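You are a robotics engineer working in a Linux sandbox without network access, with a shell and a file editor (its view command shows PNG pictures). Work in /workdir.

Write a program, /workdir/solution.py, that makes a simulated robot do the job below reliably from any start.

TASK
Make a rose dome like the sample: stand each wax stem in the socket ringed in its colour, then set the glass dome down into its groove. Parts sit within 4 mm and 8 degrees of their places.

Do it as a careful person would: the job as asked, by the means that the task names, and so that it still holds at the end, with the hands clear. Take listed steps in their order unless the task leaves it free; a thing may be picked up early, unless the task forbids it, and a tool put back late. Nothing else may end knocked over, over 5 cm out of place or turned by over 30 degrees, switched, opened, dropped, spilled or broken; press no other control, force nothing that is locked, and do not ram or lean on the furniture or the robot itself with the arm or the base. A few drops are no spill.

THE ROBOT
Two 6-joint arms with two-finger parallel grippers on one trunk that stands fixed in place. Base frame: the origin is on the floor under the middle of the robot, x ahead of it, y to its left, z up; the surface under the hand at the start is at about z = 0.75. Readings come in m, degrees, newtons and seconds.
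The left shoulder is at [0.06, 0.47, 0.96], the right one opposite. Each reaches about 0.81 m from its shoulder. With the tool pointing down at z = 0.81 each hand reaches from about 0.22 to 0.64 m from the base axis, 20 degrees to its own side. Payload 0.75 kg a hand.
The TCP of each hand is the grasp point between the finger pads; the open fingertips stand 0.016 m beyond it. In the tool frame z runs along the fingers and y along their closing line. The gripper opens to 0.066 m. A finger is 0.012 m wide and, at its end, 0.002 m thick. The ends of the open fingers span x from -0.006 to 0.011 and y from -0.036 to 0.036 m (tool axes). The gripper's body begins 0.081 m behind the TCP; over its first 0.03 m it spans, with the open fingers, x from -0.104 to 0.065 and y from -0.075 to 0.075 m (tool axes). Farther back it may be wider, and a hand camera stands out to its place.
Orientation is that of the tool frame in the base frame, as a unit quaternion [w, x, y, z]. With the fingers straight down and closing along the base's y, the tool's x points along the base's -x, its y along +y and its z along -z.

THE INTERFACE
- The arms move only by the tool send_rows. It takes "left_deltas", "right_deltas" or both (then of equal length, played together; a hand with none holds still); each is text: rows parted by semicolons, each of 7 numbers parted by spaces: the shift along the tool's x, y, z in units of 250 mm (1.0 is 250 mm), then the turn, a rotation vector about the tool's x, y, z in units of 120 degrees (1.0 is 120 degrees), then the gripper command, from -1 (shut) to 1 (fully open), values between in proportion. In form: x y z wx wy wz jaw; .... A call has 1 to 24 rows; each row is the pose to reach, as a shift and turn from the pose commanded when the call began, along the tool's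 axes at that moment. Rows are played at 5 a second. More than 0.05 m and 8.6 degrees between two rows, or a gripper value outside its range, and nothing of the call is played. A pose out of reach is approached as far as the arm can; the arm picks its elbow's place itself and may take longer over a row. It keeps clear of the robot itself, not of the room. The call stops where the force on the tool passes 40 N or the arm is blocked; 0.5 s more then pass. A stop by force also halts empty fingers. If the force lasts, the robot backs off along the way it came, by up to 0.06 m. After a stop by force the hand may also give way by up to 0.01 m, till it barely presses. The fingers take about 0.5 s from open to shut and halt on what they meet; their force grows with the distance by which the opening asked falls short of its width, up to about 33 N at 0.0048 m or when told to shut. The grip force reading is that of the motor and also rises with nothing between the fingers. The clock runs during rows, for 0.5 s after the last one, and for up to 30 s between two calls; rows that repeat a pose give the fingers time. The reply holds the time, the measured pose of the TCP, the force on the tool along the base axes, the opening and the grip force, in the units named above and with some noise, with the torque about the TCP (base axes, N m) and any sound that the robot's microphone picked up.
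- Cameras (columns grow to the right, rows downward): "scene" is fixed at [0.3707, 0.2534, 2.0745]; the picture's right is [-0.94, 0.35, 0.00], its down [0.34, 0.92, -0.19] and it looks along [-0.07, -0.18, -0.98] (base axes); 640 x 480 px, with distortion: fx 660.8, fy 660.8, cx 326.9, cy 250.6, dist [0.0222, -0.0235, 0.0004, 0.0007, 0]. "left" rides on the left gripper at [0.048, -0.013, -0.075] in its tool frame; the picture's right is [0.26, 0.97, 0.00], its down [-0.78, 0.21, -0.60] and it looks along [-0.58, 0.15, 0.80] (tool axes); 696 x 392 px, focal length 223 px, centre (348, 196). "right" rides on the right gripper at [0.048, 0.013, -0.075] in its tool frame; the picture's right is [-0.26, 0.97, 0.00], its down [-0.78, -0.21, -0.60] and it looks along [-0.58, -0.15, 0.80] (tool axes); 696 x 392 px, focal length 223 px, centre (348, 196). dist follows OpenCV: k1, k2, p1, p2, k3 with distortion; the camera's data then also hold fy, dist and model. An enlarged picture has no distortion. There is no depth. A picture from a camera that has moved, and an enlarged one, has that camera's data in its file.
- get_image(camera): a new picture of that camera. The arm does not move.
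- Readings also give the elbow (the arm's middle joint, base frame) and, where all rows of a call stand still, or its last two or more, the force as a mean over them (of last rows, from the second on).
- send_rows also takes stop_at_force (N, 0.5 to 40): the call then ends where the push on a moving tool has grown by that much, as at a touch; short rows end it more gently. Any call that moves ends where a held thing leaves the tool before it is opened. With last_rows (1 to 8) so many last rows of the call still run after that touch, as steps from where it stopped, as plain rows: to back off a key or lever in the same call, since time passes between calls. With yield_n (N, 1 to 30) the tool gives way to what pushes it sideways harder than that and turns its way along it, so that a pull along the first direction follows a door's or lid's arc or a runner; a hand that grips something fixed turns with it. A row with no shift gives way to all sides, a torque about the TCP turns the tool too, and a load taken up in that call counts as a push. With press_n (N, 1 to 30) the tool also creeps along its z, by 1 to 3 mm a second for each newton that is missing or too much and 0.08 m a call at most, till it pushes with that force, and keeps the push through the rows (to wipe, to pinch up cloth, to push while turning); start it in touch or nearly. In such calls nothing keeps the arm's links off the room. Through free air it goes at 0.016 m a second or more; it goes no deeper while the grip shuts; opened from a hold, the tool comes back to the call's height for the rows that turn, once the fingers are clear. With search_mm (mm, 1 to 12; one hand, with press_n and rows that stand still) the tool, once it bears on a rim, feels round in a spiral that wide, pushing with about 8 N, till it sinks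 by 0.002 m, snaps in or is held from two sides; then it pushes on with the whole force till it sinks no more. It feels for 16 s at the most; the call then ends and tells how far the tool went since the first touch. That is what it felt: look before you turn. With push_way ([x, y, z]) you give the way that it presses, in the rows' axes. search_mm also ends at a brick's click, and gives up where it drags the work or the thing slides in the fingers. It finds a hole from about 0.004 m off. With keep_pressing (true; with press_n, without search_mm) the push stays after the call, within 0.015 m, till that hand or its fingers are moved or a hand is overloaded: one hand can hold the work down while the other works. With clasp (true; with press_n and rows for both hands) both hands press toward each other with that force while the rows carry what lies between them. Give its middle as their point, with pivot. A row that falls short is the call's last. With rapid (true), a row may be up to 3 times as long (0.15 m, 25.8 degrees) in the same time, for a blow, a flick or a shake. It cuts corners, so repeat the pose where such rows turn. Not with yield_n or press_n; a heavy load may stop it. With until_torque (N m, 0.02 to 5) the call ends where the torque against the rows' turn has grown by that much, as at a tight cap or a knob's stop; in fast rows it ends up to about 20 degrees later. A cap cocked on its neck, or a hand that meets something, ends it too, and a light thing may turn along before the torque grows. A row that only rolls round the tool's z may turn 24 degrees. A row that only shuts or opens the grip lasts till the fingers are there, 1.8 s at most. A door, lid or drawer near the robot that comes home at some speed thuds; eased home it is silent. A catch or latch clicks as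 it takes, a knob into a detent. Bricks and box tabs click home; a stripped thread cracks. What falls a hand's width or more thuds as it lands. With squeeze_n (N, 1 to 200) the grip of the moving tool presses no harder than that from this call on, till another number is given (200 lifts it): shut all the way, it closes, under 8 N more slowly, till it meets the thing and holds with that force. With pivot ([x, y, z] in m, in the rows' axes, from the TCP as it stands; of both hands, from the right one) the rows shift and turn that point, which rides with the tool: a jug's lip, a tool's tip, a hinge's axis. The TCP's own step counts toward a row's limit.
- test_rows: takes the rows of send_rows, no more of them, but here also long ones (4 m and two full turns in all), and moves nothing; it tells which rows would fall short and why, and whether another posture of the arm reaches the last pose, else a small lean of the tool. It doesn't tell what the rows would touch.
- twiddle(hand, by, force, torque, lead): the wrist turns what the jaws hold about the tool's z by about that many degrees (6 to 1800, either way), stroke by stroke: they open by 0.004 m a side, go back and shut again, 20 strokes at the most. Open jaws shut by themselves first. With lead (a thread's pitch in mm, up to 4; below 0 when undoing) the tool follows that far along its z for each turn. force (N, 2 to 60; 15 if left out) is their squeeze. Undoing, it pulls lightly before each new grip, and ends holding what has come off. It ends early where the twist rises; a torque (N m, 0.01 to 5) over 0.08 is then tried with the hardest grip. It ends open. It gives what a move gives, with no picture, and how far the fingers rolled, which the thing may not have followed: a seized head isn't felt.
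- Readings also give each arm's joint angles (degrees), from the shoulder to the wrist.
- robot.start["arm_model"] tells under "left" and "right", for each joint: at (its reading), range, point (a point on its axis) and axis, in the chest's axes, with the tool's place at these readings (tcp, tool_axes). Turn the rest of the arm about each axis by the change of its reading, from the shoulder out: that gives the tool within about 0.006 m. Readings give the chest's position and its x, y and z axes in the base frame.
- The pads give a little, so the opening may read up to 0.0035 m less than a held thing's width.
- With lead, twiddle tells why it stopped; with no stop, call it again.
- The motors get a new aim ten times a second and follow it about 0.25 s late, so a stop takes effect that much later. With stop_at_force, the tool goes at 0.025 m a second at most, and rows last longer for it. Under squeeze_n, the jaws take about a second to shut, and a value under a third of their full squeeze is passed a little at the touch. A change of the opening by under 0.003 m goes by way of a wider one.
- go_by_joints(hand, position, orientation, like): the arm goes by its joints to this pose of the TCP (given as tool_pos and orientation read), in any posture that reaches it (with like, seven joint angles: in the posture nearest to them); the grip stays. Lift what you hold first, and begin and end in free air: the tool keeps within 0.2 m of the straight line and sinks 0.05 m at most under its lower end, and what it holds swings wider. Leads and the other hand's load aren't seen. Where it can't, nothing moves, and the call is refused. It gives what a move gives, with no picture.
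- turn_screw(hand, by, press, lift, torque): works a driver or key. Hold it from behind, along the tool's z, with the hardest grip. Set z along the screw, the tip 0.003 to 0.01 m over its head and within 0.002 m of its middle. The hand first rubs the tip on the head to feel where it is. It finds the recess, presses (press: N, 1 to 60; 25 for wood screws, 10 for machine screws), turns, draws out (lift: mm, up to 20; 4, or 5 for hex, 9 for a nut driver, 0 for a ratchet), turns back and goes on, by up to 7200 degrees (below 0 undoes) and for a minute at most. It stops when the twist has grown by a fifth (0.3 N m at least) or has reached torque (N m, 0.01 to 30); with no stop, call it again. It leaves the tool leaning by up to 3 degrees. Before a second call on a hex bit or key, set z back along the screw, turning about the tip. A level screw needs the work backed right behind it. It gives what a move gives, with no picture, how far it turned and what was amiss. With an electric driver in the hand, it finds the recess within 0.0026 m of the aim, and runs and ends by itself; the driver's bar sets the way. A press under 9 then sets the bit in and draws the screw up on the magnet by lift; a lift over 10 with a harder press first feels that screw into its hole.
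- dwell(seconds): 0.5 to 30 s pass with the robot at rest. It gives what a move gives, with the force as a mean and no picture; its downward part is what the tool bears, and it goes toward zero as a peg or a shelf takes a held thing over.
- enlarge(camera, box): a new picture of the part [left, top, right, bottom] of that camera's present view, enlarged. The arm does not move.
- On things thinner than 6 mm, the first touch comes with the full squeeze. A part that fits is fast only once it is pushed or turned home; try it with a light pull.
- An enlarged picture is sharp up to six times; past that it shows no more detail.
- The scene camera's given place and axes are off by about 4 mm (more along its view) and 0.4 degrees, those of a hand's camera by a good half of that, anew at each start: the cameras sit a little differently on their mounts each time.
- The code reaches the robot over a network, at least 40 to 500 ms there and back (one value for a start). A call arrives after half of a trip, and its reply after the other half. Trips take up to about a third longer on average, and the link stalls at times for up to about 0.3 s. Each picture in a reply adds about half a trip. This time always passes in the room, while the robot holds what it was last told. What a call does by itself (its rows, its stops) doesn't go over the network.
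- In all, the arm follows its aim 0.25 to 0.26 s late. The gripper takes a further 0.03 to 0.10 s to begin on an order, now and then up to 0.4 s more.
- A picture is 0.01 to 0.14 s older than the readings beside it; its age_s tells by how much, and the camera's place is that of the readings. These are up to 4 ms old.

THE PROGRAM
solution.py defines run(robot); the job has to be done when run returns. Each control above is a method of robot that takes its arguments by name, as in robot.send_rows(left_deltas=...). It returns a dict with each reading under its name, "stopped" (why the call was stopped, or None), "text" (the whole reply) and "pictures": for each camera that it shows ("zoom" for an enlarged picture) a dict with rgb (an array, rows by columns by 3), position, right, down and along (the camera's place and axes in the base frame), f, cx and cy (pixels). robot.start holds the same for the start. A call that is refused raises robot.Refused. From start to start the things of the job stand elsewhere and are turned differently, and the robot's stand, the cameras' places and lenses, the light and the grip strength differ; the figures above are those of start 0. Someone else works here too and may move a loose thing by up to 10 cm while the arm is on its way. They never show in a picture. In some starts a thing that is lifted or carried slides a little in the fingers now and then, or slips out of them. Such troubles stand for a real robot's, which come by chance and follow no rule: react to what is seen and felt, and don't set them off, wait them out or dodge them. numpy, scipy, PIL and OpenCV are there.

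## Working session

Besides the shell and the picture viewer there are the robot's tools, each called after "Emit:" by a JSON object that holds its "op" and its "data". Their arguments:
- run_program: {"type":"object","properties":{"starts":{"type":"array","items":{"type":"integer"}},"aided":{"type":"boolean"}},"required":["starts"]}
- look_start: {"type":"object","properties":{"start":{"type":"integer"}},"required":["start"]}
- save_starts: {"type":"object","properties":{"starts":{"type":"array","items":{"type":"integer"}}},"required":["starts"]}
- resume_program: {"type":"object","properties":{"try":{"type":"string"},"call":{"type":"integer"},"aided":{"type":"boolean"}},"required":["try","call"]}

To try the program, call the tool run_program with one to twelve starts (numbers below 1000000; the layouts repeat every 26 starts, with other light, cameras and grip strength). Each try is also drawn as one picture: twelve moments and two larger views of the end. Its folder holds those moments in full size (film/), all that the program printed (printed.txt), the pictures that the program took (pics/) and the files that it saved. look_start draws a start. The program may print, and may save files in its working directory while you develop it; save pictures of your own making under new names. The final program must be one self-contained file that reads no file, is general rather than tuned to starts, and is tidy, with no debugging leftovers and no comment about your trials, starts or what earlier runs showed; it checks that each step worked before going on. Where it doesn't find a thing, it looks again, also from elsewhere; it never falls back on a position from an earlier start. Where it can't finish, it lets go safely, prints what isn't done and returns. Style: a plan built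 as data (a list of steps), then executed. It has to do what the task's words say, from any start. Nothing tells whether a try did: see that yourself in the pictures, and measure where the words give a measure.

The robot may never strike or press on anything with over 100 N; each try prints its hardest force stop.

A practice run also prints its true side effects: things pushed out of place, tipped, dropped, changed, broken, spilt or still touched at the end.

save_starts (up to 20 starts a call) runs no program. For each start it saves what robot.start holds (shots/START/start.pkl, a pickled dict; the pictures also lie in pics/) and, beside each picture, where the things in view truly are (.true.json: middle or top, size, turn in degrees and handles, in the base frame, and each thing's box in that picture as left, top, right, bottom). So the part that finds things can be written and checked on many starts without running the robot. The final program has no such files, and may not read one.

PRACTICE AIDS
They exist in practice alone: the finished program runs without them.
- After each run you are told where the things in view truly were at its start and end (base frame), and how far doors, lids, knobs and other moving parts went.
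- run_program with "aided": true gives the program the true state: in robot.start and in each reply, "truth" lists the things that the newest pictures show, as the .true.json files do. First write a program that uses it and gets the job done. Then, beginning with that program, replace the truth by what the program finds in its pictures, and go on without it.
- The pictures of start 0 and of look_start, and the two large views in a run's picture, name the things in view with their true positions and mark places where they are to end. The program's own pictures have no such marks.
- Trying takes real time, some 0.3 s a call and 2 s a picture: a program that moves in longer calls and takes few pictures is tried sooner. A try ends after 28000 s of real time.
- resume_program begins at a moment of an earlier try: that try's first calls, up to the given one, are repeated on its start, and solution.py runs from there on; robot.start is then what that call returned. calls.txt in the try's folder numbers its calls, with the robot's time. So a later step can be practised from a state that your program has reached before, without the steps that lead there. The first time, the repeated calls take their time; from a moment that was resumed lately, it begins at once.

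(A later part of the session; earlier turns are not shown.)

```bash
cd /workdir; cat src/60_rig.py
```

```text
# ---------------------------------------------------------------- the bench

CORD_HEIGHT, ODDMENT_HEIGHT, CLUTTER_HEIGHT = 0.012, 0.05, 0.115
DECK_FRONT, DECK_TOP = 0.185, 0.84


def beyond(*excess):
    """Signed distance to a box or cylinder, from how far points are past each of its bounds."""
    excess = np.stack(excess)
    return norm(np.maximum(excess, 0), axis=0) + np.minimum(excess.max(axis=0), 0)


def distance_to_balls(points, spheres):
    """Distance to a cluster of spheres; only a lower bound for points far from it."""
    distance = np.full(points.shape[:-1], np.inf)
    for group in np.array_split(spheres, len(spheres) // 40 + 1):
        middle = group[:, :3].mean(axis=0)
        gaps = norm(points - middle, axis=-1) - np.max(norm(group[:, :3] - middle, axis=1) + group[:, 3])
        near = gaps < 0.1
        gaps[near] = np.min(cdist(points[near], group[:, :3]) - group[:, 3], axis=1)
        distance = np.minimum(distance, gaps)
    return distance


def gap_between(spheres, others):
    """The clearance between each set of spheres and some other spheres."""
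    return np.min(distance_to_balls(spheres[..., :3], others) - spheres[..., 3], axis=-1)


class Bench:
    """Where everything on the table stands. Behind the work strip, low things are taken to lie everywhere."""

    def __init__(self):
        self.plinth = self.edge = self.clutter = self.dome = self.block = None
        self.samples = []
        self.loose = []
        self.planted = set()

    def socket(self, name):
        return apply(self.plinth, SOCKETS[name][1][None])[0]

    def standing(self, without=()):
        return [standing_stem(self.plinth, name) for name in self.planted if name not in without]

    def masked(self, view, part, without=()):
        """A view of a part with the planted stems hidden, and the plinth too if the part is of glass."""
        view = view.hiding(self.standing(without), 2)
        view.hide([apply(self.plinth, PLINTH_BODY.corners)] if isinstance(part, Dome) else [])
        return view

    def is_on_plinth(self, dome):
        return not dome.is_lying and norm((dome.frame - self.plinth)[:2, 3]) < PLINTH_RADIUS

    def free_socket(self, colour):
        return next(name for name in SOCKETS if SOCKETS[name][0] == colour and name not in self.planted)

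    def remove(self, part):
        self.loose = [stem for stem in self.loose if stem is not part]
        self.dome = None if part is self.dome else self.dome

    def missing(self, colour):
        """How many stems of a colour are neither planted nor known to lie somewhere."""
        return (sum(ring == colour for ring, _ in SOCKETS.values())
                - sum(stem.colour == colour for stem in self.loose + self.standing()))

    def above_table(self, points):
        return beyond(points[..., 2] - TABLE, self.edge - 0.004 - points[..., 0])

    def distance(self, points, without=()):
        """From points to the nearest thing on the table, leaving out the parts and names given."""
        def cylinder(middle, radius, top):
            offset = points - middle
            return beyond(np.hypot(offset[..., 0], offset[..., 1]) - radius, offset[..., 2] - top)

        ahead, height = self.edge + WORK_DEPTH - points[..., 0], points[..., 2] - TABLE
        gaps = [beyond(ahead - 0.01, height - CORD_HEIGHT), beyond(ahead + 0.03, height - ODDMENT_HEIGHT),
                beyond(np.interp(points[..., 1], *self.clutter) - points[..., 0], height - CLUTTER_HEIGHT),
                beyond(points[..., 0] - DECK_FRONT, points[..., 2] - DECK_TOP)]
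        if "plinth" not in without:
            gaps += [cylinder(self.plinth[:3, 3], PLINTH_RADIUS, -0.009), cylinder(self.plinth[:3, 3], 0.04, 0)]
        gaps += [cylinder(sample.foot, 0.08, 0.025) for sample in self.samples]
        if self.block is not None:
            local = abs(apply(inverse(self.block), points))
            gaps.append(beyond(*np.moveaxis(local - BLOCK_SIZE * [0.5, 0.5, 1], -1, 0)))
        gaps += [distance_to_balls(points, part.balls)
                 for part in [self.dome, *self.samples, *self.loose, *self.standing(without)]
                 if part and part not in without]
        return np.min(gaps, axis=0)

    def room(self, spheres, without=(), table=True):
        """The clearance of each set of spheres."""
        gaps = self.distance(spheres[..., :3], without)
        if table:
            gaps = np.minimum(gaps, self.above_table(spheres[..., :3]))
        return np.min(gaps - spheres[..., 3], axis=-1)

    def read_fixtures(self, top):
        """Takes the domes, the plinth, the table's edge and the block from a top view."""
        loose, mounted = find_domes(top)
        ours = [dome for dome in mounted if self.plinth is not None and self.is_on_plinth(dome)]
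        self.samples = [dome for dome in mounted if dome not in ours] or self.samples
        plinth = find_plinth(top.hiding(self.samples), self.planted)
        self.dome = self.dome or next(iter(loose + ours * (plinth is None)), None)
        if plinth is not None:
            stayed = self.plinth is not None and norm((plinth - self.plinth)[:3, 3]) < 0.006
            self.plinth = pose((self.plinth if stayed else plinth)[:3, :3], plinth[:3, 3])
        if self.edge is None and self.plinth is not None:
            self.edge = find_table_edge(top, self.plinth)
            self.clutter = find_clutter(top, self.edge)
        if self.edge is not None:
            depth = top.on_level(grid([0], range(len(top.seen))), TABLE)[:, 0] - self.edge
            top.seen[(depth < -0.05) | (depth > WORK_DEPTH + 0.03)] = 0
        block = find_block(top)
        self.block = self.block if block is None else block

    def read_stems(self, top):
        """Adds the stems that a top view shows and that are still missing."""
        top = top.hiding(self.samples)
        top.hide(self.dome.solids[1:] if self.dome else [], 4)
        top.hide([apply(self.plinth, ring.corners) for ring in RINGS], 1)
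        for colour in "red", "yellow", "pink", "green":
            if self.missing(colour):
                self.loose += find_stems(top.hiding(self.loose + self.standing(), 2), colour,
                                         self.missing(colour))


# ---------------------------------------------------------------- moving and looking

PARKED = rad([-35, -25, 100, 0, 105, 0])


def awkwardness(q):
    """A cost for postures near a joint's end, a straight wrist or a straight elbow."""
    ends = np.minimum(q - JOINT_LOW, JOINT_HIGH - q)
    cost = (np.sum(ramp(ends, rad(12), 0) ** 2, axis=-1) + 3 * ramp(abs(q[..., 4]), rad(28), rad(8)) ** 2
            + 2 * ramp(q[..., 2], rad(45), rad(15)) ** 2)
    return np.nan_to_num(cost, nan=np.inf)


class Rig:
    """The two arms, the cameras and what is known of the bench."""

    def __init__(self, robot):
        self.arms = [Arm(robot, "left"), Arm(robot, "right")]
        self.eyes = Eyes(robot, {arm.name: arm for arm in self.arms})
        self.bench = Bench()
        self.random = np.random.default_rng(0)
        self.setbacks = 0

    def scatter(self, count):
        """Random costs that make a repeated step choose differently."""
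        return 0.25 * self.setbacks * self.random.random(count)

    def other(self, arm):
        return self.arms[arm is self.arms[0]]

    def apart(self, arm, spheres):
        """The clearance between each set of spheres and the other arm."""
        other = self.other(arm)
        return gap_between(spheres, np.vstack(other.body(np.array([other.tip, *other.claimed]))))

    def room(self, arm, tips):
        """An arm's clearance at each tip pose. Room beside the glass, which tips easily, counts for less."""
        spheres, dome = arm.body(tips), self.bench.dome
        room = np.minimum(self.bench.room(spheres), self.apart(arm, spheres) - 0.015)
        if dome:
            offset, radius = spheres[..., :3] - dome.foot, spheres[..., 3]
            berth = beyond(0.3 * (norm(offset[..., :2], axis=-1) - DOME_RADIUS - radius),
                           offset[..., 2] - dome.length - radius)
            room = np.minimum(room, 0.021 + np.maximum(berth.min(axis=1), 0))
        return room

    def detours(self, start, goal):
        """Ever wider ways from one posture to another, as lists of stops."""
        def raised(q, angle):
            return q - rad([0, angle, 0, 0, 0, 0])

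        yield []
        for first, second in (6, 6), (0, 12), (12, 0), (12, 12), (0, 26), (26, 0), (26, 26), (42, 42):
            yield [raised(q, angle) for q, angle in ((start, first), (goal, second)) if angle]
        for _ in range(15):
            middle = raised((start + goal) / 2, 30) + rad(20) * self.random.normal(size=6)
            yield [raised(start, 15), np.clip(middle, JOINT_LOW + 0.5, JOINT_HIGH - 0.3), raised(goal, 15)]

    def find_way(self, arm, goal, margin):
        """The stops of a way to a posture that keeps a margin from everything but near its ends, or None."""
        best, least = None, 0.7 * margin
        for detour in self.detours(arm.q, goal):
            stops = [arm.q, *detour, goal]
            tips = np.array([arm.tip_at(q) for a, b in zip(stops, stops[1:])
                             for q in np.linspace(a, b, int(np.max(abs(b - a) * [3, 3, 3, 1, 1, 1]) / rad(5)) + 2)])
            room = self.room(arm, tips)
            due = np.min([room[end] + 0.25 * norm((tips - tips[end])[:, :3, 3], axis=1) for end in (0, -1)], axis=0)
            lack = np.max(np.minimum(due, margin) - room)
            if lack < least and room.min() > min(0.003, room[0] - 0.002):
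                best, least = stops, lack
            if least < 0.004:
                break
        return best

    def travel(self, arm, goals, margin=0.05):
        """Brings an arm to the first of some postures to which there is a way."""
        way = next(filter(None, (self.find_way(arm, goal, wanted) for wanted in (margin, margin / 2)
                                 for goal in np.atleast_2d(goals))), None)
        if way is None:
            raise Setback(f"there is no free way for the {arm.name} arm")
        for stop in way[1:]:
            arm.swing_to(stop)

    def park(self, arm):
        if np.max(abs(arm.q - PARKED)) > rad(5):
            self.travel(arm, PARKED)
        if not arm.held and arm.jaw < FULL_OPENING - 0.001:
            arm.set_jaw(FULL_OPENING)

    def viewpoints(self, arm, target, distances, count=5000):
        """Random postures in which the hand's camera looks past the fingers at a target: joint
        angles, tip poses and the directions from the target to the camera."""
        sides = direction(self.random.uniform(0, 2 * np.pi, count),
                          np.arcsin(self.random.uniform(0.2, 1, count)))
        gaze = swing(unit([0.028, 0, 0] - arm.eye[:3, 3]), UP)
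        axes = axes_from(-sides, self.random.normal(size=(count, 3))) @ gaze
        tips = pose(axes, target + sides * self.random.uniform(*distances, (count, 1)) - axes @ arm.eye[:3, 3])
        q = arm.postures(tips)
        rows, ways = np.nonzero(awkwardness(q) < 1.2)
        return q[rows, ways], tips[rows], sides[rows]

    def watch(self, arm, points, cost, distances=(0.17, 0.3), without=()):
        """Takes a hand's camera to a free view of some points, from the side that costs least."""
        target = points.mean(axis=0)
        q, tips, sides = self.viewpoints(arm, target, distances)
        cameras, local = (tips @ arm.eye)[:, :3, 3], apply(inverse(tips @ arm.eye), points)
        outside = np.max(abs(local[..., :2]) - local[..., 2:] * HAND_LENS[1:3] / HAND_LENS[0], axis=(1, 2))
        costs = (cost(sides) + 0.3 * awkwardness(q) + 0.08 * norm(q - arm.q, axis=1) + self.scatter(len(q))
                 + 2 * norm(cameras - target, axis=1) + 3 * ramp(outside, -0.02, 0.02))
        checked = np.full(len(q), np.inf)
        for rows in np.array_split(np.argsort(costs), len(q) // 150 + 1):
            if not len(rows) or np.sum(checked < costs[rows[0]]) >= 8:
                break
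            sight = balls(np.linspace(points[:, None], cameras[rows], 50, axis=2)[:, :, 1:-8], 0)
            in_tip = balls(apply(inverse(tips[rows]), sight[..., :3]), 0)
            free = np.min([self.bench.room(sight, without, table=False), self.apart(arm, sight),
                           gap_between(in_tip, hand_balls(arm.opening))], axis=0)
            hidden, room = ramp(free, 0.004, -0.002), self.room(arm, tips[rows])
            checked[rows] = np.where(room > 0.02, costs[rows] + hidden.max(axis=0) + 3 * hidden.mean(axis=0)
                                     + 2 * ramp(room, 0.05, 0), np.inf)
        best = np.argsort(checked)[[0, 1, 3, 7, 15, 30]]
        self.travel(arm, q[best[np.isfinite(checked[best])]])

    def sight_plinth(self, arm, reach, tilt=0.0):
        """The plinth's frame as it shows to a hand's camera."""
        bench = self.bench
        view = self.eyes.look(arm.name, apply(bench.plinth, PLINTH_BODY.corners), 0.005 + reach)
        view = view.hiding([hand.carried for hand in self.arms if isinstance(hand.held, Stem)])
        frame, support = fit_plinth(view, bench.plinth, bench.planted, reach, tilt)
        if support < (0.55 if tilt else 0.33):
            raise Setback("the plinth is not where it was seen")
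        return frame

    def view_by_plinth(self, arm, points, margin):
        """A hand camera's view of some points, its place set right by the plinth that it also sees."""
        frame = self.sight_plinth(arm, 0.012)
        error = (frame - self.bench.plinth)[:3, 3]
        if norm(error) > 0.01:
            raise Setback("the plinth has been moved")
        self.bench.plinth = shifted(frame, -error)
        view = self.eyes.look(arm.name, points, margin + norm(error))
        view.camera = shifted(view.camera, -error)
        return view


def clear_the_view(rig):
    """Raises both arms and swings them out to the sides."""
    for arm in rig.arms:
        arm.swing_to(np.concatenate([arm.q[:1], PARKED[1:5], arm.q[5:]]))
    for arm in rig.arms:
        arm.swing_to(PARKED)


def top_views(rig):
    """Views of the whole bench: the scene camera's, then those of the hands from high over it."""
    yield top_view(rig.eyes.tiles("scene"))
    for arm in rig.arms:
        for bearing in 15, 55:
            rig.travel(arm, PARKED + rad([bearing + 35, 15, -15, 0, 10, 0]))
            tiles = rig.eyes.tiles(arm.name)
            rig.park(arm)
            yield top_view(tiles)


def survey(rig):
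    """Finds the plinth, the dome and the stems that are not yet planted."""
    bench = rig.bench
    for arm in rig.arms:
        rig.park(arm)
    bench.dome, bench.loose = None, []
    for top in top_views(rig):
        bench.read_fixtures(top)
        if bench.plinth is not None:
            bench.read_stems(top)
            if bench.dome and not any(map(bench.missing, STEM_LENGTH)):
                return
    if bench.plinth is None:
        raise Setback("the plinth is not to be seen")


def calibrate(rig, arm, count=10):
    """Shows a hand's camera the plinth from many postures and fits the arm's errors to that."""
    plinth = rig.bench.plinth
    arm.errors = np.zeros(len(ERROR_SIZE))
    q, tips, sides = rig.viewpoints(arm, plinth[:3, 3], (0.17, 0.33), 1200)
    q, tips = q[sides[:, 2] > 0.6], tips[sides[:, 2] > 0.6]
    room = np.concatenate([rig.room(arm, part) for part in np.array_split(tips, 6)])
    sightings, visited = [], []
    while len(sightings) < count and len(visited) < len(sightings) + 5:
        margin = 0.075 if len(sightings) < 2 else 0.055 if len(sightings) < 4 else 0.045
        novelty = np.min([norm((q - other) / q.std(axis=0), axis=1) for other in visited] or [0], axis=0)
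        visited.append(q[np.argmax(novelty - 0.4 * norm(q - arm.q, axis=1) - 1000 * np.maximum(margin - room, 0))])
        with suppress(Setback):
            rig.travel(arm, visited[-1], margin)
            frame = rig.sight_plinth(arm, 0.05 if len(sightings) < 3 else 0.02, tilt=0.08)
            sightings.append((arm.q, inverse(arm.tip @ arm.eye) @ frame))
            misses = arm.calibrate(sightings, plinth)
    if len(sightings) < count or np.sort(misses)[-3] > 0.0016:
        raise Setback(f"the {arm.name} camera's views of the plinth do not agree")
    survey(rig)
    if norm((rig.bench.plinth - plinth)[:3, 3]) > 0.002:
        raise Setback("the plinth has been moved")
```

```bash
cd /workdir; cat src/70_grips.py
```

```text
# ---------------------------------------------------------------- choosing grips

APPROACH, STAGING, HOVER = 0.04, 0.06, 0.01
PLANTING_LEANS = rad([48, 54, 60, 66, 72])
CARRYING_LEANS = rad([40, 55, 70, 85, 100, 115, 130, -55, -70, -85, -100, -115, -130])
RELOCATION_COST, HOPELESS = 2.0, 10.0

# Ways to straddle a stalk: the fingers' opening, their skew in degrees, and a price.
OPENINGS = [(0.016, 0, 0.0), (0.011, 0, 0.3), (0.017, -20, 0.9), (0.017, 20, 0.9), (0.024, -38, 1.6), (0.024, 38, 1.6)]


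@dataclass
class Reach:
    """A tip pose, what it costs, and the posture from which the hand moves in to it."""
    cost: float
    tip: np.ndarray
    posture: np.ndarray


@dataclass
class Grip(Reach):
    """A way to take a part; `direct` if the part can go to its place without a new grip. The
    fingers come with an `opening` and are then told to go to `closing`."""
    arm: Arm
    part: Part
    opening: float
    closing: float = 0.0
    direct: bool = True

    @property
    def held(self):
        return in_hand(self.tip, self.part)


def in_hand(tip, part):
    """A part in the frame of a tip, squared and centred between the fingers as their grip leaves it."""
    frame = inverse(tip) @ part.frame
    place, axis = -frame[:3, 3] @ frame[:3, 2], unit(frame[:3, 2] * [1, 0, 1])
    side = np.cross([0, 1, 0], axis)
    return replace(part, frame=pose(axes_from(axis, -side if side[2] > 0 else side),
                                    (frame[:3, 3] + place * frame[:3, 2]) * [1, 0, 1] - place * axis))


def backed_off(tips, distance):
    return shifted(tips, -distance * tips[..., :3, 2])


def release_opening(stem):
    """A sprig drops with its leaves between the fingers; a rose only needs its stalk freed."""
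    return 0.013 if stem.is_rose else 0.034


def cheapest(options):
    return min((option for option in options if option and option.cost < HOPELESS),
               key=lambda option: option.cost, default=None)


def reach_costs(rig, arm, stations, without, wanted=0.008):
    """For (stack of tip poses, opening) stations passed one after another: what each pass costs
    in awkwardness and lack of room, and the posture in which it begins. The first station is
    reached by a swing, and needs more room."""
    q = np.stack([arm.postures(tips) for tips, _ in stations])
    costs = awkwardness(q).max(axis=0) + HOPELESS * np.any(abs(np.diff(q, axis=0)) > rad(50), axis=(0, 3))
    ways, costs = costs.argmin(axis=1), costs.min(axis=1)
    room = np.where(costs < HOPELESS, np.inf, -np.inf)
    for index, (tips, opening) in reversed(list(enumerate(stations))):
        for rows in np.array_split(np.nonzero(room > -0.004)[0], len(costs) // 300 + 1):
            body = arm.body(tips[rows], opening)
            floor = np.min(rig.bench.above_table(body) - body[..., 3], axis=1)
            gap = rig.bench.room(body, without, table=False) - (0.007 if index == 0 else 0)
            room[rows] = np.where(floor < -0.0005, -np.inf, np.minimum(room[rows], gap))
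    costs += np.where(room > -0.004, ramp(room, wanted, 0) ** 2 + 4 * ramp(room, 0.001, -0.004), np.inf)
    return costs, q[0, np.arange(len(ways)), ways]


def stalk_grips(frames, leans, places, rolls):
    """Tip poses that touch stalks at `places` from the foot. The hand comes from the stalks' x
    side, turned by `rolls`; its fingers make the angles `leans` with the way to the foot, which
    is on the camera's side where the angle is positive."""
    fingers = -direction(np.asarray(rolls), np.pi / 2 - np.abs(leans))
    return frames @ pose(axes_from(fingers, np.multiply.outer(-np.sign(leans), UP)), np.multiply.outer(places, UP))


def taking_options(rig, arm, stem, leans, low_places=()):
    """The cheapest grip on a stem for each lean and place on its stalk. Where the fingers cannot
    stand square to the stalk they stand askew, and swivel the stem as they close."""
    places = np.linspace(0.016, bare_length(stem.colour) - 0.004, 7) if stem.is_rose else [0.014, 0.016, 0.018]
    lean, place, roll = grid(leans, [*low_places, *places], rad([0, -10, 10, -20, 20, -32, 32, -45, 45])).T
    square = stalk_grips(pose(axes_from(stem.axis, UP), stem.foot), lean, place, roll)
    best = {}
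    for opening, skew, price in OPENINGS:
        if any(grip.cost < price - 0.3 for grip in best.values()):
            break
        tips = pose(rot_z(rad(skew)) @ square[:, :3, :3], square[:, :3, 3])
        ends = apply(tips, np.vstack([solid[:4] for solid in finger_solids(opening)]))
        bite = np.minimum(rig.bench.above_table(ends).min(axis=1) / np.maximum(-tips[:, 2, 2], 0.1), 0.005)
        tips = backed_off(tips, -bite[:, None])
        crowding = gap_between(carry(backed_off(square, -bite[:, None]), hand_balls(2 * STALK_RADIUS)),
                               stem.balls[stem.balls[:, 3] > 0.003])
        if skew:
            crowding = np.minimum(crowding, gap_between(carry(tips, hand_balls(opening)), stem.balls) - 0.001)
        costs, q = reach_costs(rig, arm, [(station, opening) for station in (
            backed_off(tips, APPROACH), shifted(tips, APPROACH * UP), tips)], [stem])
        costs += (price + roll ** 2 + 2 * ramp(bite, 0.0045, 0.001) ** 2 + ramp(crowding, 0.002, -0.002) ** 2
                  + ramp(place, 0.014, 0.004) + rig.scatter(len(costs)))
        for k in np.nonzero((costs < HOPELESS) & (bite > 0.001) & (crowding > -0.002))[0]:
            best[lean[k], place[k]] = cheapest([best.get((lean[k], place[k])),
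                                                Grip(costs[k], tips[k], q[k], arm, stem, opening)])
    return list(best.values())


def sinking_depth(held):
    """How deep a held stem can be put into its socket before the fingers come near the plinth."""
    ends = apply(inverse(held.frame), finger_section(0, 0))
    return min(SOCKET_DEPTH - 0.002, ends[:, 2].min() - 0.0015)


def planting(rig, arm, held, name, without=()):
    """The best way to bring a held stem to a socket."""
    bench, depth, opening = rig.bench, sinking_depth(held), release_opening(held)
    frames = pose(axes_from(UP, heading(rad(np.arange(0, 360, 8.0)))), bench.socket(name) - depth * UP)
    tips = frames @ inverse(held.frame)
    entry = [backed_off(shifted(tips, (depth + HOVER) * UP), share * STAGING) for share in (1, 0.5, 0.25, 0)]
    costs, q = reach_costs(rig, arm, [(station, 2 * STALK_RADIUS) for station in entry]
                           + [(backed_off(tips, 0.02), opening), (tips, opening)], [*without, "plinth"], 0.005)
    passing = np.min([bench.room(carry(station, held.balls), without) for station in entry], axis=0)
    foot_off_view = angle_between(held.foot - arm.eye[:3, 3], arm.eye[:3, 2])
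    costs += (4 * ramp(passing, 0.003, -0.006) + ramp(depth, 0.016, 0.006) ** 2 + HOPELESS * (depth < 0.006)
              + 2 * ramp(foot_off_view, rad(28), rad(46)) ** 2 + rig.scatter(len(costs)))
    k = np.argmin(costs)
    return Reach(costs[k], tips[k], q[k])


def handy_holds(colour):
    """Stems in the hand as they are usually held."""
    top = bare_length(colour) - 0.008
    holds = [(66, top)] + ([] if colour == "green" else [(54, 0.026), (54, top - 0.008)])
    return [Stem(inverse(backed_off(stalk_grips(pose(), rad(lean), place, 0.0), -0.003)), colour)
            for lean, place in holds]


def planting_cost(rig, arm, name, without):
    """What it costs an arm to serve a socket with a stem held as it likes."""
    return min(HOPELESS, *(planting(rig, arm, held, name, without).cost for held in handy_holds(SOCKETS[name][0])))


def planting_order(rig):
    """The two far sprigs first, then the rest in the order that leaves the hands most room and
    does not take leaves past low rose heads."""
    bench = rig.bench

    @cache
    def trouble(name, earlier):
        bench.planted = {*first, *earlier}
        costs = [planting_cost(rig, arm, name, bench.loose) for arm in rig.arms]
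        bench.planted = set()
        brushing = sum(ramp(STEM_LENGTH[SOCKETS[rose][0]], 0.095, 0.07) for rose in earlier)
        return 2 * min(costs) + 0.3 * min(max(costs), 3) + 8 * brushing * (name in sprigs)

    sprigs = [name for name in SOCKETS if SOCKETS[name][0] == "green"]
    first = sorted(sprigs, key=lambda name: -bench.socket(name)[0])[:2]
    return [*first, *min(itertools.permutations(name for name in SOCKETS if name not in first),
                         key=lambda rest: sum(trouble(name, frozenset(rest[:k])) for k, name in enumerate(rest)))]


def resting_places(rig, stem, name):
    """Frames of free places to lay a stem, and what it would cost to plant it from each."""
    bench = rig.bench
    x, y, bearing = grid(bench.edge + np.arange(0.08, WORK_DEPTH - 0.05, 0.025),
                         np.arange(-0.45, 0.5, 0.035), rad(np.arange(0, 360, 24))).T
    axes = direction(bearing, np.full(len(x), lying_slope(stem.colour)))
    feet = np.stack([x, y, np.full(len(x), TABLE + 0.002)], axis=1) - axes * LEVEL * stem.length / 2
    lines = np.linspace(feet, feet + stem.length * axes, 5, axis=1)
    room = np.minimum(bench.room(balls(lines, 0), [stem], table=False), lines[..., 0].min(axis=1) - bench.edge - 0.02)
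    frames, room = pose(axes_from(axes, UP), feet)[room > 0.025], room[room > 0.025]
    tips = stalk_grips(frames, rad(60), 0.024, 0.0)
    costs = np.min([reach_costs(rig, arm, [(tips, 0.022)], [stem], 0.02)[0] + planting_cost(rig, arm, name, [stem])
                    for arm in rig.arms], axis=0)
    costs += 0.5 * ramp(room, 0.06, 0.02) + norm(frames[:, :3, 3] - stem.foot, axis=1)
    best = np.argsort(costs)[:600:3]
    return frames[best], costs[best]


def laying(rig, arm, held, places, without=()):
    """The best way to lay a held stem in one of some resting places."""
    tips = places[0] @ inverse(held.frame)
    tips = shifted(tips, max(TABLE + 0.001 - apply(tips, finger_section(0, 0.02))[..., 2].min(), 0) * UP)
    costs, q = reach_costs(rig, arm, [(station, 0.02) for station in (
        shifted(tips, APPROACH * UP), backed_off(tips, APPROACH), tips)], without, 0.015)
    k = np.argmin(costs + places[1])
    return Reach(0.5 * costs[k] + places[1][k], tips[k], q[k])


def best_grip(options, leaving, most=40):
    """The grip that costs least for taking and leaving together, or None."""
    best = None
    for grip in sorted(options, key=lambda grip: grip.cost)[:most]:
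        if best is None or grip.cost < best.cost:
            best = cheapest([best, replace(grip, cost=grip.cost + leaving(grip).cost)])
    return best


def planting_grip(rig, stem, name):
    """The best grip for standing a stem in a socket straight from where it lies, or None."""
    return cheapest(best_grip(taking_options(rig, arm, stem, PLANTING_LEANS),
                              lambda grip: planting(rig, grip.arm, grip.held, name, [stem])) for arm in rig.arms)


def carrying_grip(rig, stem, name):
    """The best grip for laying a stem down where it is easy to take for a socket, or None."""
    places = resting_places(rig, stem, name)
    grip = cheapest(best_grip(taking_options(rig, arm, stem, CARRYING_LEANS, (0.006, 0.01)),
                              lambda grip: laying(rig, grip.arm, grip.held, places, [stem]), 12) for arm in rig.arms)
    return grip and replace(grip, cost=min(grip.cost + RELOCATION_COST, HOPELESS - 1), direct=False)


def stem_grip(rig, stems, name):
    """The best grip on any of some stems for a socket, direct or not, or None."""
    grip = cheapest(planting_grip(rig, stem, name) for stem in stems)
    if grip and grip.cost < RELOCATION_COST + 1:
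        return grip
    return cheapest([grip, *(carrying_grip(rig, stem, name) for stem in stems)])


DOME_LIFT = PLINTH_HEIGHT - SOCKET_DEPTH + max(STEM_LENGTH.values()) + 0.02


def aloft(place):
    """Where the rim of a dome is carried over a place: high enough to clear the tallest stem."""
    return place * LEVEL + (TABLE + DOME_LIFT) * UP


def dome_way(bench, start, end):
    """The stops of a carried dome between two places, bent around whatever stands that tall."""
    aside = np.cross(UP, unit(end - start))
    ways = np.array([aloft(np.array([start, (start + end) / 2 + bend * aside, end]))
                     for bend in (0, 0.05, -0.05, 0.1, -0.1, 0.15, -0.15)])
    rims = np.linspace(ways[:, :-1], ways[:, 1:], 12, axis=2).reshape(len(ways), -1, 1, 3) + circle(DOME_RADIUS, 0, 12)
    room = bench.room(balls(rims, 0), [bench.dome, *SOCKETS]).min(axis=1)
    return ways[np.argmax(np.minimum(room, 0.018))]


def dome_grip(rig, place):
    """The best grip on the dome's knob for setting it down at a place, and the tip poses that carry it
    until it hangs over there. A lying dome is held lightly and across its axis, so that it swings upright."""
    dome = rig.bench.dome
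    bearings = rad(np.arange(0, 360, 180 if dome.is_lying else 15)) + dome.is_lying * np.arctan2(*dome.axis[1::-1])
    tilt, bearing, turn = grid(rad([-5, -15, -25, -35, -45, -55, -65, 5, 15, 30, 45, 60]), bearings,
                               rad([0, -20, 20, -45, 45])).T

    def tips(foot, share):
        frames = pose(axes_from(UP, heading(bearing + share * turn)), foot)
        return backed_off(stalk_grips(frames, tilt, np.full(len(tilt), KNOB_HEIGHT), 0 * tilt), -0.011)

    take = tips(dome.hanging.foot, 0)
    stops = list(map(tips, dome_way(rig.bench, dome.hanging.foot, place), (0, 0.5, 1)))
    stations = [(station, FULL_OPENING) for station in (backed_off(take, STAGING), take, *stops, tips(place, 1))]
    on_glass = gap_between(carry(take, hand_balls(dome.gauge)), dome.balls[:-1]) < -0.002
    closing, options = dome.is_lying * (dome.gauge - 0.001), []
    for arm in rig.arms:
        costs, q = reach_costs(rig, arm, stations, [dome], 0.03)
        costs += (0.5 * (abs(tilt) - 0.4) ** 2 + 0.5 * (tilt > 0) + 0.3 * abs(turn) + HOPELESS * on_glass
                  + rig.scatter(len(costs)))
        k = np.argmin(costs)
        options.append((Grip(costs[k], take[k], q[k], arm, dome, FULL_OPENING, closing), [stop[k] for stop in stops]))
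    grip, way = min(options, key=lambda option: option[0].cost)
    if grip.cost > HOPELESS:
        raise Setback("neither hand can carry the dome")
    return grip, way


def spare_place(rig):
    """A place for the dome that is clear of the stems and handy to the plinth."""
    bench = rig.bench
    places = grid(bench.edge + np.arange(0.08, WORK_DEPTH - 0.07, 0.02), np.arange(-0.4, 0.41, 0.02), [TABLE])
    room = bench.room(balls(places[:, None] + 0.01 * UP, DOME_RADIUS), [bench.dome], table=False)
    costs = (4 * ramp(room, 0.06, 0) ** 2 + norm(places - bench.dome.middle, axis=1) + rig.scatter(len(places))
             + 2 * abs(places[:, 0] - bench.plinth[0, 3])
             + sum(ramp(norm(places - stem.middle, axis=1), 0.2, 0.08) for stem in bench.loose))
    return places[np.argmin(costs)]
```

```bash
cd /workdir; cat src/80_stems.py src/90_plan.py
```

```text
# ---------------------------------------------------------------- handling parts

def refit(part, views):
    """Puts the record of a loose part right from some views; tells whether they show it."""
    turn = 0.35 if isinstance(part, Stem) else 0.01 + 0.05 * part.is_lying
    guesses = [part]
    if isinstance(part, Stem):
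        axes = direction(rad(np.arange(0, 360, 45.0)), np.full(8, lying_slope(part.colour)))
        guesses += [replace(part, frame=axis_frame(part.head - head_middle(part.colour) * axis, axis)) for axis in axes]
    for guess in guesses:
        fit = guess.measure(views, 0.014, turn)
        if min(fit.support[:, 0].min(), fit.support[:, 1].max()) > (0.35 if guess is part else 0.55):
            part.frame = fit.frame
            return True
    return False


def locate(rig, arm, part, neighbours=()):
    """Looks at a loose part from two sides and puts its record, and its neighbours', right."""
    along, slant = (part.axis, rad(35)) if part.is_lying else (np.zeros(3), rad(45))
    views = {thing: [] for thing in (part, *neighbours)}

    def cost(sides):
        return (2 * abs(angle_between(sides, UP) - slant) + 2 * abs(sides @ along)
                + sum(5 * ramp(angle_between(sides, view.origin - part.middle), rad(55), 0) for view in views[part]))

    for _ in range(2):
        rig.watch(arm, part.ends + 0.005 * UP, cost, (0.17, 0.3) if isinstance(part, Stem) else (0.23, 0.34), [part])
        for thing in views:
            views[thing].append(rig.eyes.look(arm.name, np.vstack(thing.solids), 0.035))
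    if not refit(part, views[part]):
        raise Setback(f"the {part.name} is not where it was seen")
    for neighbour in neighbours:
        refit(neighbour, views[neighbour])


def check_grip(arm):
    if not arm.holds_well:
        raise Setback(f"the {arm.held.name} is not properly in the fingers")


def last_look(rig, arm, part):
    """How far, across the view of the hand that is about to take it, a part lies from its record."""
    view = rig.eyes.look(arm.name, np.vstack(part.solids), 0.015)
    fit = fit_outline([view], part.pieces, part.frame, 0.0015, 0.01 * LEVEL)
    if fit.support.max() < 0.45:
        raise Setback(f"the {part.name} has been moved")
    return across(replace(part, frame=fit.frame).middle - part.middle, part.middle - view.origin)


def pick(rig, grip, lifted):
    """Takes a part and lifts it until the tip is at a pose."""
    arm, part = grip.arm, grip.part
    rig.park(rig.other(arm))
    arm.set_jaw(grip.opening)
    rig.travel(arm, grip.posture)
    tip = shifted(grip.tip, last_look(rig, arm, part))
    arm.glide(backed_off(tip, 0.007), 0.05)
    arm.settle(backed_off(tip, 0.007), 0.0015, 2)
    arm.glide(backed_off(tip, -0.002), 0.02)
    arm.relax()
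    if norm((arm.tip - tip)[:3, 3]) > 0.005:
        raise Setback(f"the fingers did not get to the {part.name}")
    miss = (inverse(arm.tip) @ tip)[:3, 3] * [1, 0, 1]
    arm.set_jaw(part.gauge + 0.003, 4)
    arm.set_jaw(grip.closing)
    arm.held, arm.taken_at = replace(part, frame=shifted(grip.held.frame, miss)), tip
    if not arm.holds_well:
        let_go(arm, grip.opening)
        raise Setback(f"the fingers did not close on the {part.name} as they should")
    rig.bench.remove(part)
    arm.glide(lifted)
    check_grip(arm)


def let_go(arm, opening, distance=APPROACH):
    """Opens the fingers and draws them back along their length."""
    arm.held = None
    arm.relax()
    arm.set_jaw(opening, 2)
    arm.rest()
    arm.glide(backed_off(arm.tip, distance), 0.04)


def sight_held(rig, arm, shift, turn):
    """Measures from both hands how the held part lies to the plinth; tells whether it showed well enough."""
    bench = rig.bench
    arm.rest()
    check_grip(arm)
    views = [rig.view_by_plinth(rig.other(arm), np.vstack(arm.carried.solids), 2.5 * shift),
             rig.eyes.look(arm.name, np.vstack(arm.carried.solids), 2.5 * shift)]
    if isinstance(arm.held, Stem):
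        with suppress(Setback):
            error = across((rig.sight_plinth(arm, 0.005) - bench.plinth)[:3, 3], bench.plinth[:3, 3] - views[1].origin)
            bench.plinth, views[0].camera = shifted(bench.plinth, error), shifted(views[0].camera, error)
    fit = arm.carried.measure([bench.masked(view, arm.held) for view in views],
                              np.array([shift, 0.0004, shift]), np.array([0.01, turn, 0.01]))
    if fit.support[0, 0] < 0.4:
        return False
    arm.held = replace(arm.held, frame=inverse(arm.tip) @ fit.frame)
    return True


def upright_over(arm, place):
    """The tip pose that stands the held part on a place, turned as little as need be."""
    part = arm.carried
    return shifted(turned_about(part.foot, swing(part.axis, UP)) @ arm.tip, place - part.foot)


def bring_observer(rig, arm, tips, points, distances):
    """Takes the other hand's camera to a side view of points to which an arm is about to come,
    and measures the held part from there."""
    own_side = unit((tips[-1] @ arm.eye)[:3, 3] - points.mean(axis=0))
    observer, tried = rig.other(arm), []

    def cost(sides):
        return (2 * (sides @ own_side) ** 2 + 2 * abs(sides[:, 2] - 0.5) + 0.7 * (1 - abs(sides @ tips[-1][:3, 1]))
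                + sum(5 * ramp(angle_between(sides, side), rad(30), 0) for side in tried))

    for _ in range(3):
        arm.claimed = tips
        rig.watch(observer, points, cost, distances)
        arm.claimed = []
        if sight_held(rig, arm, 0.005, 0.015 / arm.held.length):
            return
        tried.append((observer.tip @ observer.eye)[:3, 3] - points.mean(axis=0))
    raise Setback(f"the {arm.held.name} is not to be seen in the fingers")


def views_all_round(rig, part):
    """Ever longer lists of views of a part on the plinth, each time from one more side."""
    bench, views = rig.bench, []
    for arm, bearing in zip(rig.arms * 2, rad([80, -150, 150, -80])):
        side = direction(bearing, rad(35))
        rig.park(rig.other(arm))
        rig.watch(arm, np.array([bench.plinth[:3, 3] - PLINTH_HEIGHT * UP, part.ends[1]]),
                  lambda sides: 3 * angle_between(sides, side), (0.2, 0.34), [*SOCKETS, "plinth", bench.dome])
        with suppress(Setback):
            views.append(rig.view_by_plinth(arm, np.vstack(part.solids), 0.012))
        if len(views) > 1:
            yield views
    if len(views) < 3:
        raise Setback("the plinth is not where it was seen")


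# ---------------------------------------------------------------- stems

def lay_down(rig, arm, name):
    """Lays the held stem where it is easy to take for a socket."""
    reach = laying(rig, arm, arm.held, resting_places(rig, arm.carried, name))
    if not np.isfinite(reach.cost):
        reach = Reach(0, arm.taken_at, arm.joints_for(shifted(arm.taken_at, APPROACH * UP), arm.q))
    rig.travel(arm, reach.posture)
    arm.glide(reach.tip, 0.03)
    rig.bench.loose.append(arm.carried)
    let_go(arm, arm.opening + 0.014)


def sink(rig, arm, name, sideways):
    """Lowers the held stem into a socket, aiming a little to one side; tells whether it went in."""
    mouth, depth = rig.bench.socket(name) + sideways * arm.tip[:3, 1], sinking_depth(arm.held)
    near = upright_over(arm, mouth + 0.003 * UP)
    arm.glide(near, 0.02)
    arm.settle(near, 0.0009)
    for aim, least in (0.006, 0.0012), (depth, max(depth - 0.005, 0.004)):
        arm.glide(shifted(near, -(0.003 + aim) * UP), 0.012)
        if mouth[2] - arm.carried.foot[2] < least:
            return False
    return True


def stands_in_socket(bench, name, views):
    """Whether some views show a socket's stem upright and at its full depth."""
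    stem = standing_stem(bench.plinth, name)
    fit = stem.measure([bench.masked(view, stem, [name]) for view in views], np.array([0.001, 0.001, 0.005]), 0.025)
    found = replace(stem, frame=fit.frame)
    return (fit.support[:, 1].max() > 0.4 and norm(found.middle - stem.middle) < 0.004
            and angle_between(found.axis, UP) < rad(7))


def insert(rig, arm, name):
    """Stands the held stem in a socket and draws the hand away."""
    bench = rig.bench
    reach = planting(rig, arm, arm.held, name)
    if reach.cost > HOPELESS:
        raise Setback(f"the {arm.held.name} cannot be planted as it is held")
    rig.travel(arm, reach.posture)
    marks = bench.socket(name) + np.outer([0.002, HOVER + 0.003, arm.held.length - SOCKET_DEPTH], UP)
    bring_observer(rig, arm, [reach.tip, upright_over(arm, bench.socket(name) + HOVER * UP)],
                   np.vstack([marks, arm.carried.foot - 0.003 * UP]), (0.17, 0.33))
    for sideways in 0, 0, 0.0017, -0.0017:
        depth = sinking_depth(arm.held)
        hover, home = (upright_over(arm, bench.socket(name) + height * UP) for height in (HOVER, -depth))
        if depth < 0.006 or bench.room(arm.body(np.array([hover, home]), arm.opening)).min() < -0.005:
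            raise Setback(f"the {arm.held.name} has shifted in the fingers")
        arm.glide(hover, 0.04)
        sight_held(rig, arm, 0.003, 0.08)
        if sink(rig, arm, name, sideways):
            break
        arm.glide(hover, 0.03)
    else:
        raise Setback(f"the {arm.held.name} does not go into its socket")
    bench.planted.add(name)
    let_go(arm, release_opening(arm.held), STAGING)
    view = rig.view_by_plinth(rig.other(arm), np.vstack(standing_stem(bench.plinth, name).solids), 0.012)
    if not stands_in_socket(bench, name, [view]):
        raise Setback("it does not show in its socket from here")


def lies_on(upper, lower):
    """Whether lifting one stem would lift another."""
    raised = lower.balls + np.outer(np.arange(0, 0.03, 0.003), [0, 0, 1, 0])[:, None]
    gaps = gap_between(raised, upper.balls)
    return gaps.min() < min(gaps[0], 0) - 0.001


def next_grip(rig, name):
    """Locates a stem for a socket and gives the grip on it, or on a stem that is in its way; None if
    the dome is in the way. Of like stems, the one farthest from the plinth is left for last."""
    bench = rig.bench
    stems = sorted((stem for stem in bench.loose if stem.colour == SOCKETS[name][0]),
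                   key=lambda stem: norm(stem.foot - bench.plinth[:3, 3]))
    if not stems:
        raise Setback(f"no stem for the {name} is to be seen")
    grip = stem_grip(rig, stems if rig.setbacks > 2 else stems[:-1] or stems, name)
    stem = grip.part if grip else stems[0]
    arm = grip.arm if grip else min(rig.arms, key=lambda arm: norm(arm.shoulder - stem.middle))
    near = [other for other in bench.loose if other is not stem and gap_between(stem.balls, other.balls) < 0.03]
    locate(rig, arm, stem, near)
    above = [other for other in near if lies_on(other, stem)]
    grip = None if above else stem_grip(rig, [stem], name)
    grip = grip or cheapest(carrying_grip(rig, other, bench.free_socket(other.colour)) for other in above or near)
    if grip is None and not (bench.dome and gap_between(stem.balls, bench.dome.balls) < 0.1):
        raise Setback(f"neither hand can get at the {stem.name}")
    return grip


def unconfirmed(rig, names):
    """Those of some sockets whose stems do not show in them from any side."""
    plinth = rig.bench.plinth
    for views in views_all_round(rig, seated_dome(plinth) if len(names) > 1 else standing_stem(plinth, *names)):
        names = [name for name in names
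                 if not any(stands_in_socket(rig.bench, name, some) for some in (views, views[-1:]))]
        if not names:
            break
    return names


def plant(rig, name):
    """Fetches a stem for a socket, by way of a handier place if need be, and stands it there."""
    bench = rig.bench
    if name in bench.planted:
        survey(rig)
        if not unconfirmed(rig, [name]):
            return
        bench.planted.remove(name)
    for _ in range(4):
        survey(rig)
        grip = next_grip(rig, name)
        if grip is None:
            set_dome_aside(rig)
            continue
        pick(rig, grip, shifted(grip.tip, APPROACH * UP))
        if grip.direct:
            insert(rig, grip.arm, name)
            return
        lay_down(rig, grip.arm, name if grip.part.colour == SOCKETS[name][0] else bench.free_socket(grip.part.colour))
    raise Setback(f"no grip brings a stem to the {name}")


def check_stems(rig):
    """Makes sure that no stem has been disturbed since it was planted."""
    survey(rig)
    doubtful = unconfirmed(rig, sorted(rig.bench.planted))
    for name in SOCKETS:
        if name in doubtful or name not in rig.bench.planted:
            plant(rig, name)


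# ---------------------------------------------------------------- the dome

def dome_is_seated(rig):
    """Whether the hands' cameras see the dome level and at the bottom of its groove."""
    dome = seated_dome(rig.bench.plinth)
    for views in views_all_round(rig, dome):
        fit = dome.measure([rig.bench.masked(view, dome) for view in views], 0.004, 0.05)
        found = Dome(fit.frame)
        if (fit.support[:, 0].mean() > 0.4 and norm(found.middle - dome.middle) < 0.0035
                and angle_between(found.axis, UP) < rad(4)):
            return True
    return False


def fetch_dome(rig, place):
    """Takes the dome and carries it until it hangs over a place; gives the arm that holds it."""
    arm = dome_grip(rig, place)[0].arm
    rig.park(rig.other(arm))
    locate(rig, arm, rig.bench.dome)
    grip, way = dome_grip(rig, place)
    pick(rig, grip, way[0])
    if grip.part.is_lying:
        grip.arm.held = in_hand(grip.tip, grip.part.hanging)
    for tip in way[1:]:
        grip.arm.glide(tip, 0.08)
    return grip.arm


def set_dome_down(rig, arm):
    """Stands the carried dome on the table below it."""
    arm.glide(upright_over(arm, arm.carried.knob * LEVEL + (TABLE - 0.001) * UP), 0.03)
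    rig.bench.dome = arm.carried
    let_go(arm, FULL_OPENING)


def set_dome_aside(rig):
    set_dome_down(rig, fetch_dome(rig, spare_place(rig)))


def put_dome_back(rig, arm):
    """Carries the dome back to where it was taken and sets it down."""
    home = arm.taken_at @ arm.held.frame
    for stop, share in zip(dome_way(rig.bench, arm.carried.foot, home[:3, 3]), (0, 0.5, 1)):
        arm.glide(pose(blend(arm.carried.frame, home, share)[:3, :3], stop) @ inverse(arm.held.frame))
    set_dome_down(rig, arm)


def lower_dome(rig, arm):
    """Lowers the dome that hangs over the plinth past the stems and into its groove, by sight."""
    def hold_at(height):
        target = upright_over(arm, top + height * UP)
        arm.glide(target, 0.03)
        arm.settle(target, 0.0012)

    top, seat = rig.bench.plinth[:3, 3], seated_dome(rig.bench.plinth).foot
    bring_observer(rig, arm, [upright_over(arm, seat)], np.array([top + 0.02 * UP, aloft(top) + 0.14 * UP]),
                   (0.28, 0.4))
    for height in 0.11, 0.07, 0.008, 0.008, 0.008:
        for _ in range(3):
            hold_at(height)
            sight_held(rig, arm, 0.002, 0.03)
            if norm((arm.carried.foot - top)[:2]) < 0.0025:
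                break
        if height < 0.01:
            hold_at(0.003)
            arm.glide(upright_over(arm, seat - 0.002 * UP), 0.015)
            if arm.carried.foot[2] - seat[2] < 0.006:
                return
    raise Setback("the dome does not go down into its groove")


def cover(rig):
    """Fetches the dome and sets it down into its groove."""
    bench = rig.bench
    survey(rig)
    if bench.dome and bench.dome.is_lying:
        set_dome_aside(rig)
        survey(rig)
    if bench.dome is None or bench.dome.is_lying:
        raise Setback("the dome is not to be seen standing")
    if bench.is_on_plinth(bench.dome) and dome_is_seated(rig):
        return
    arm = fetch_dome(rig, seated_dome(bench.plinth).foot)
    lower_dome(rig, arm)
    bench.dome = arm.carried
    let_go(arm, FULL_OPENING)
    if not dome_is_seated(rig):
        raise Setback("the dome does not sit in its groove")


# ---------------------------------------------------------------- the plan

def withdraw(rig, arm):
    """Draws a hand away from whatever it is close to, the way that gives most room."""
    back = -arm.tip[:3, 2]
    ways = [UP] if arm.held else [back, unit(back + UP), UP]
    paths = [shifted(arm.tip, np.outer(np.linspace(0.1, 1, 10), APPROACH * way)) for way in ways]
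    if rig.room(arm, arm.tip[None])[0] < 0.02:
        for path in sorted(paths, key=lambda path: -np.minimum(rig.room(arm, path), 0.005).sum()):
            with suppress(Setback):
                arm.glide(path[-1], 0.04)
                return


def clear_hands(rig):
    """Puts down whatever is held and brings both hands out of the way."""
    for arm in rig.arms:
        arm.rest()
        arm.claimed = []
        if arm.opening < 0.0012:
            arm.held = None
    for arm in sorted(rig.arms, key=lambda arm: (bool(arm.held), -rig.bench.room(arm.body(arm.tip[None]))[0])):
        arm.swing_to(arm.q)
        if isinstance(arm.held, Dome):
            put_dome_back(rig, arm)
        withdraw(rig, arm)
        if arm.held:
            lay_down(rig, arm, rig.bench.free_socket(arm.held.colour))
        rig.park(arm)


@dataclass
class Step:
    """A goal, and the action that reaches it or else raises a Setback."""
    goal: str
    action: object
    arguments: tuple = ()


def make_plan(rig):
    return [*(Step(f"calibrate the {arm.name} arm", calibrate, (arm,)) for arm in rig.arms),
            *(Step(f"stand the {name} in its socket", plant, (name,)) for name in planting_order(rig)),
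            Step("check that all stems stand", check_stems),
            Step("set the dome down into its groove", cover)]


def attempt(rig, step, tries=6):
    """Runs a step, starting afresh with clear hands after each setback; tells whether it worked."""
    for setbacks in range(tries):
        rig.setbacks = setbacks
        try:
            if setbacks:
                clear_hands(rig)
            step.action(rig, *step.arguments)
            return True
        except (Setback, ValueError, IndexError, cv2.error) as setback:
            print(f"Setback while trying to {step.goal}: {setback}.")
    return False


def execute(rig, plan):
    """Runs steps in their order until one fails; gives the goals that were not reached."""
    for index, step in enumerate(plan):
        if not attempt(rig, step):
            return [left.goal for left in plan[index:]]
    return []


def run(robot):
    rig = Rig(robot)
    undone = execute(rig, [Step("move the arms out of the picture", clear_the_view), Step("find the parts", survey)])
    undone += ["stand the stems", "set the dome down"] if undone else execute(rig, make_plan(rig))
    undone += execute(rig, [Step("take the hands clear", clear_hands)])
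    print("Not done: " + "; ".join(undone) + "." if undone else "The rose dome is finished.")
```

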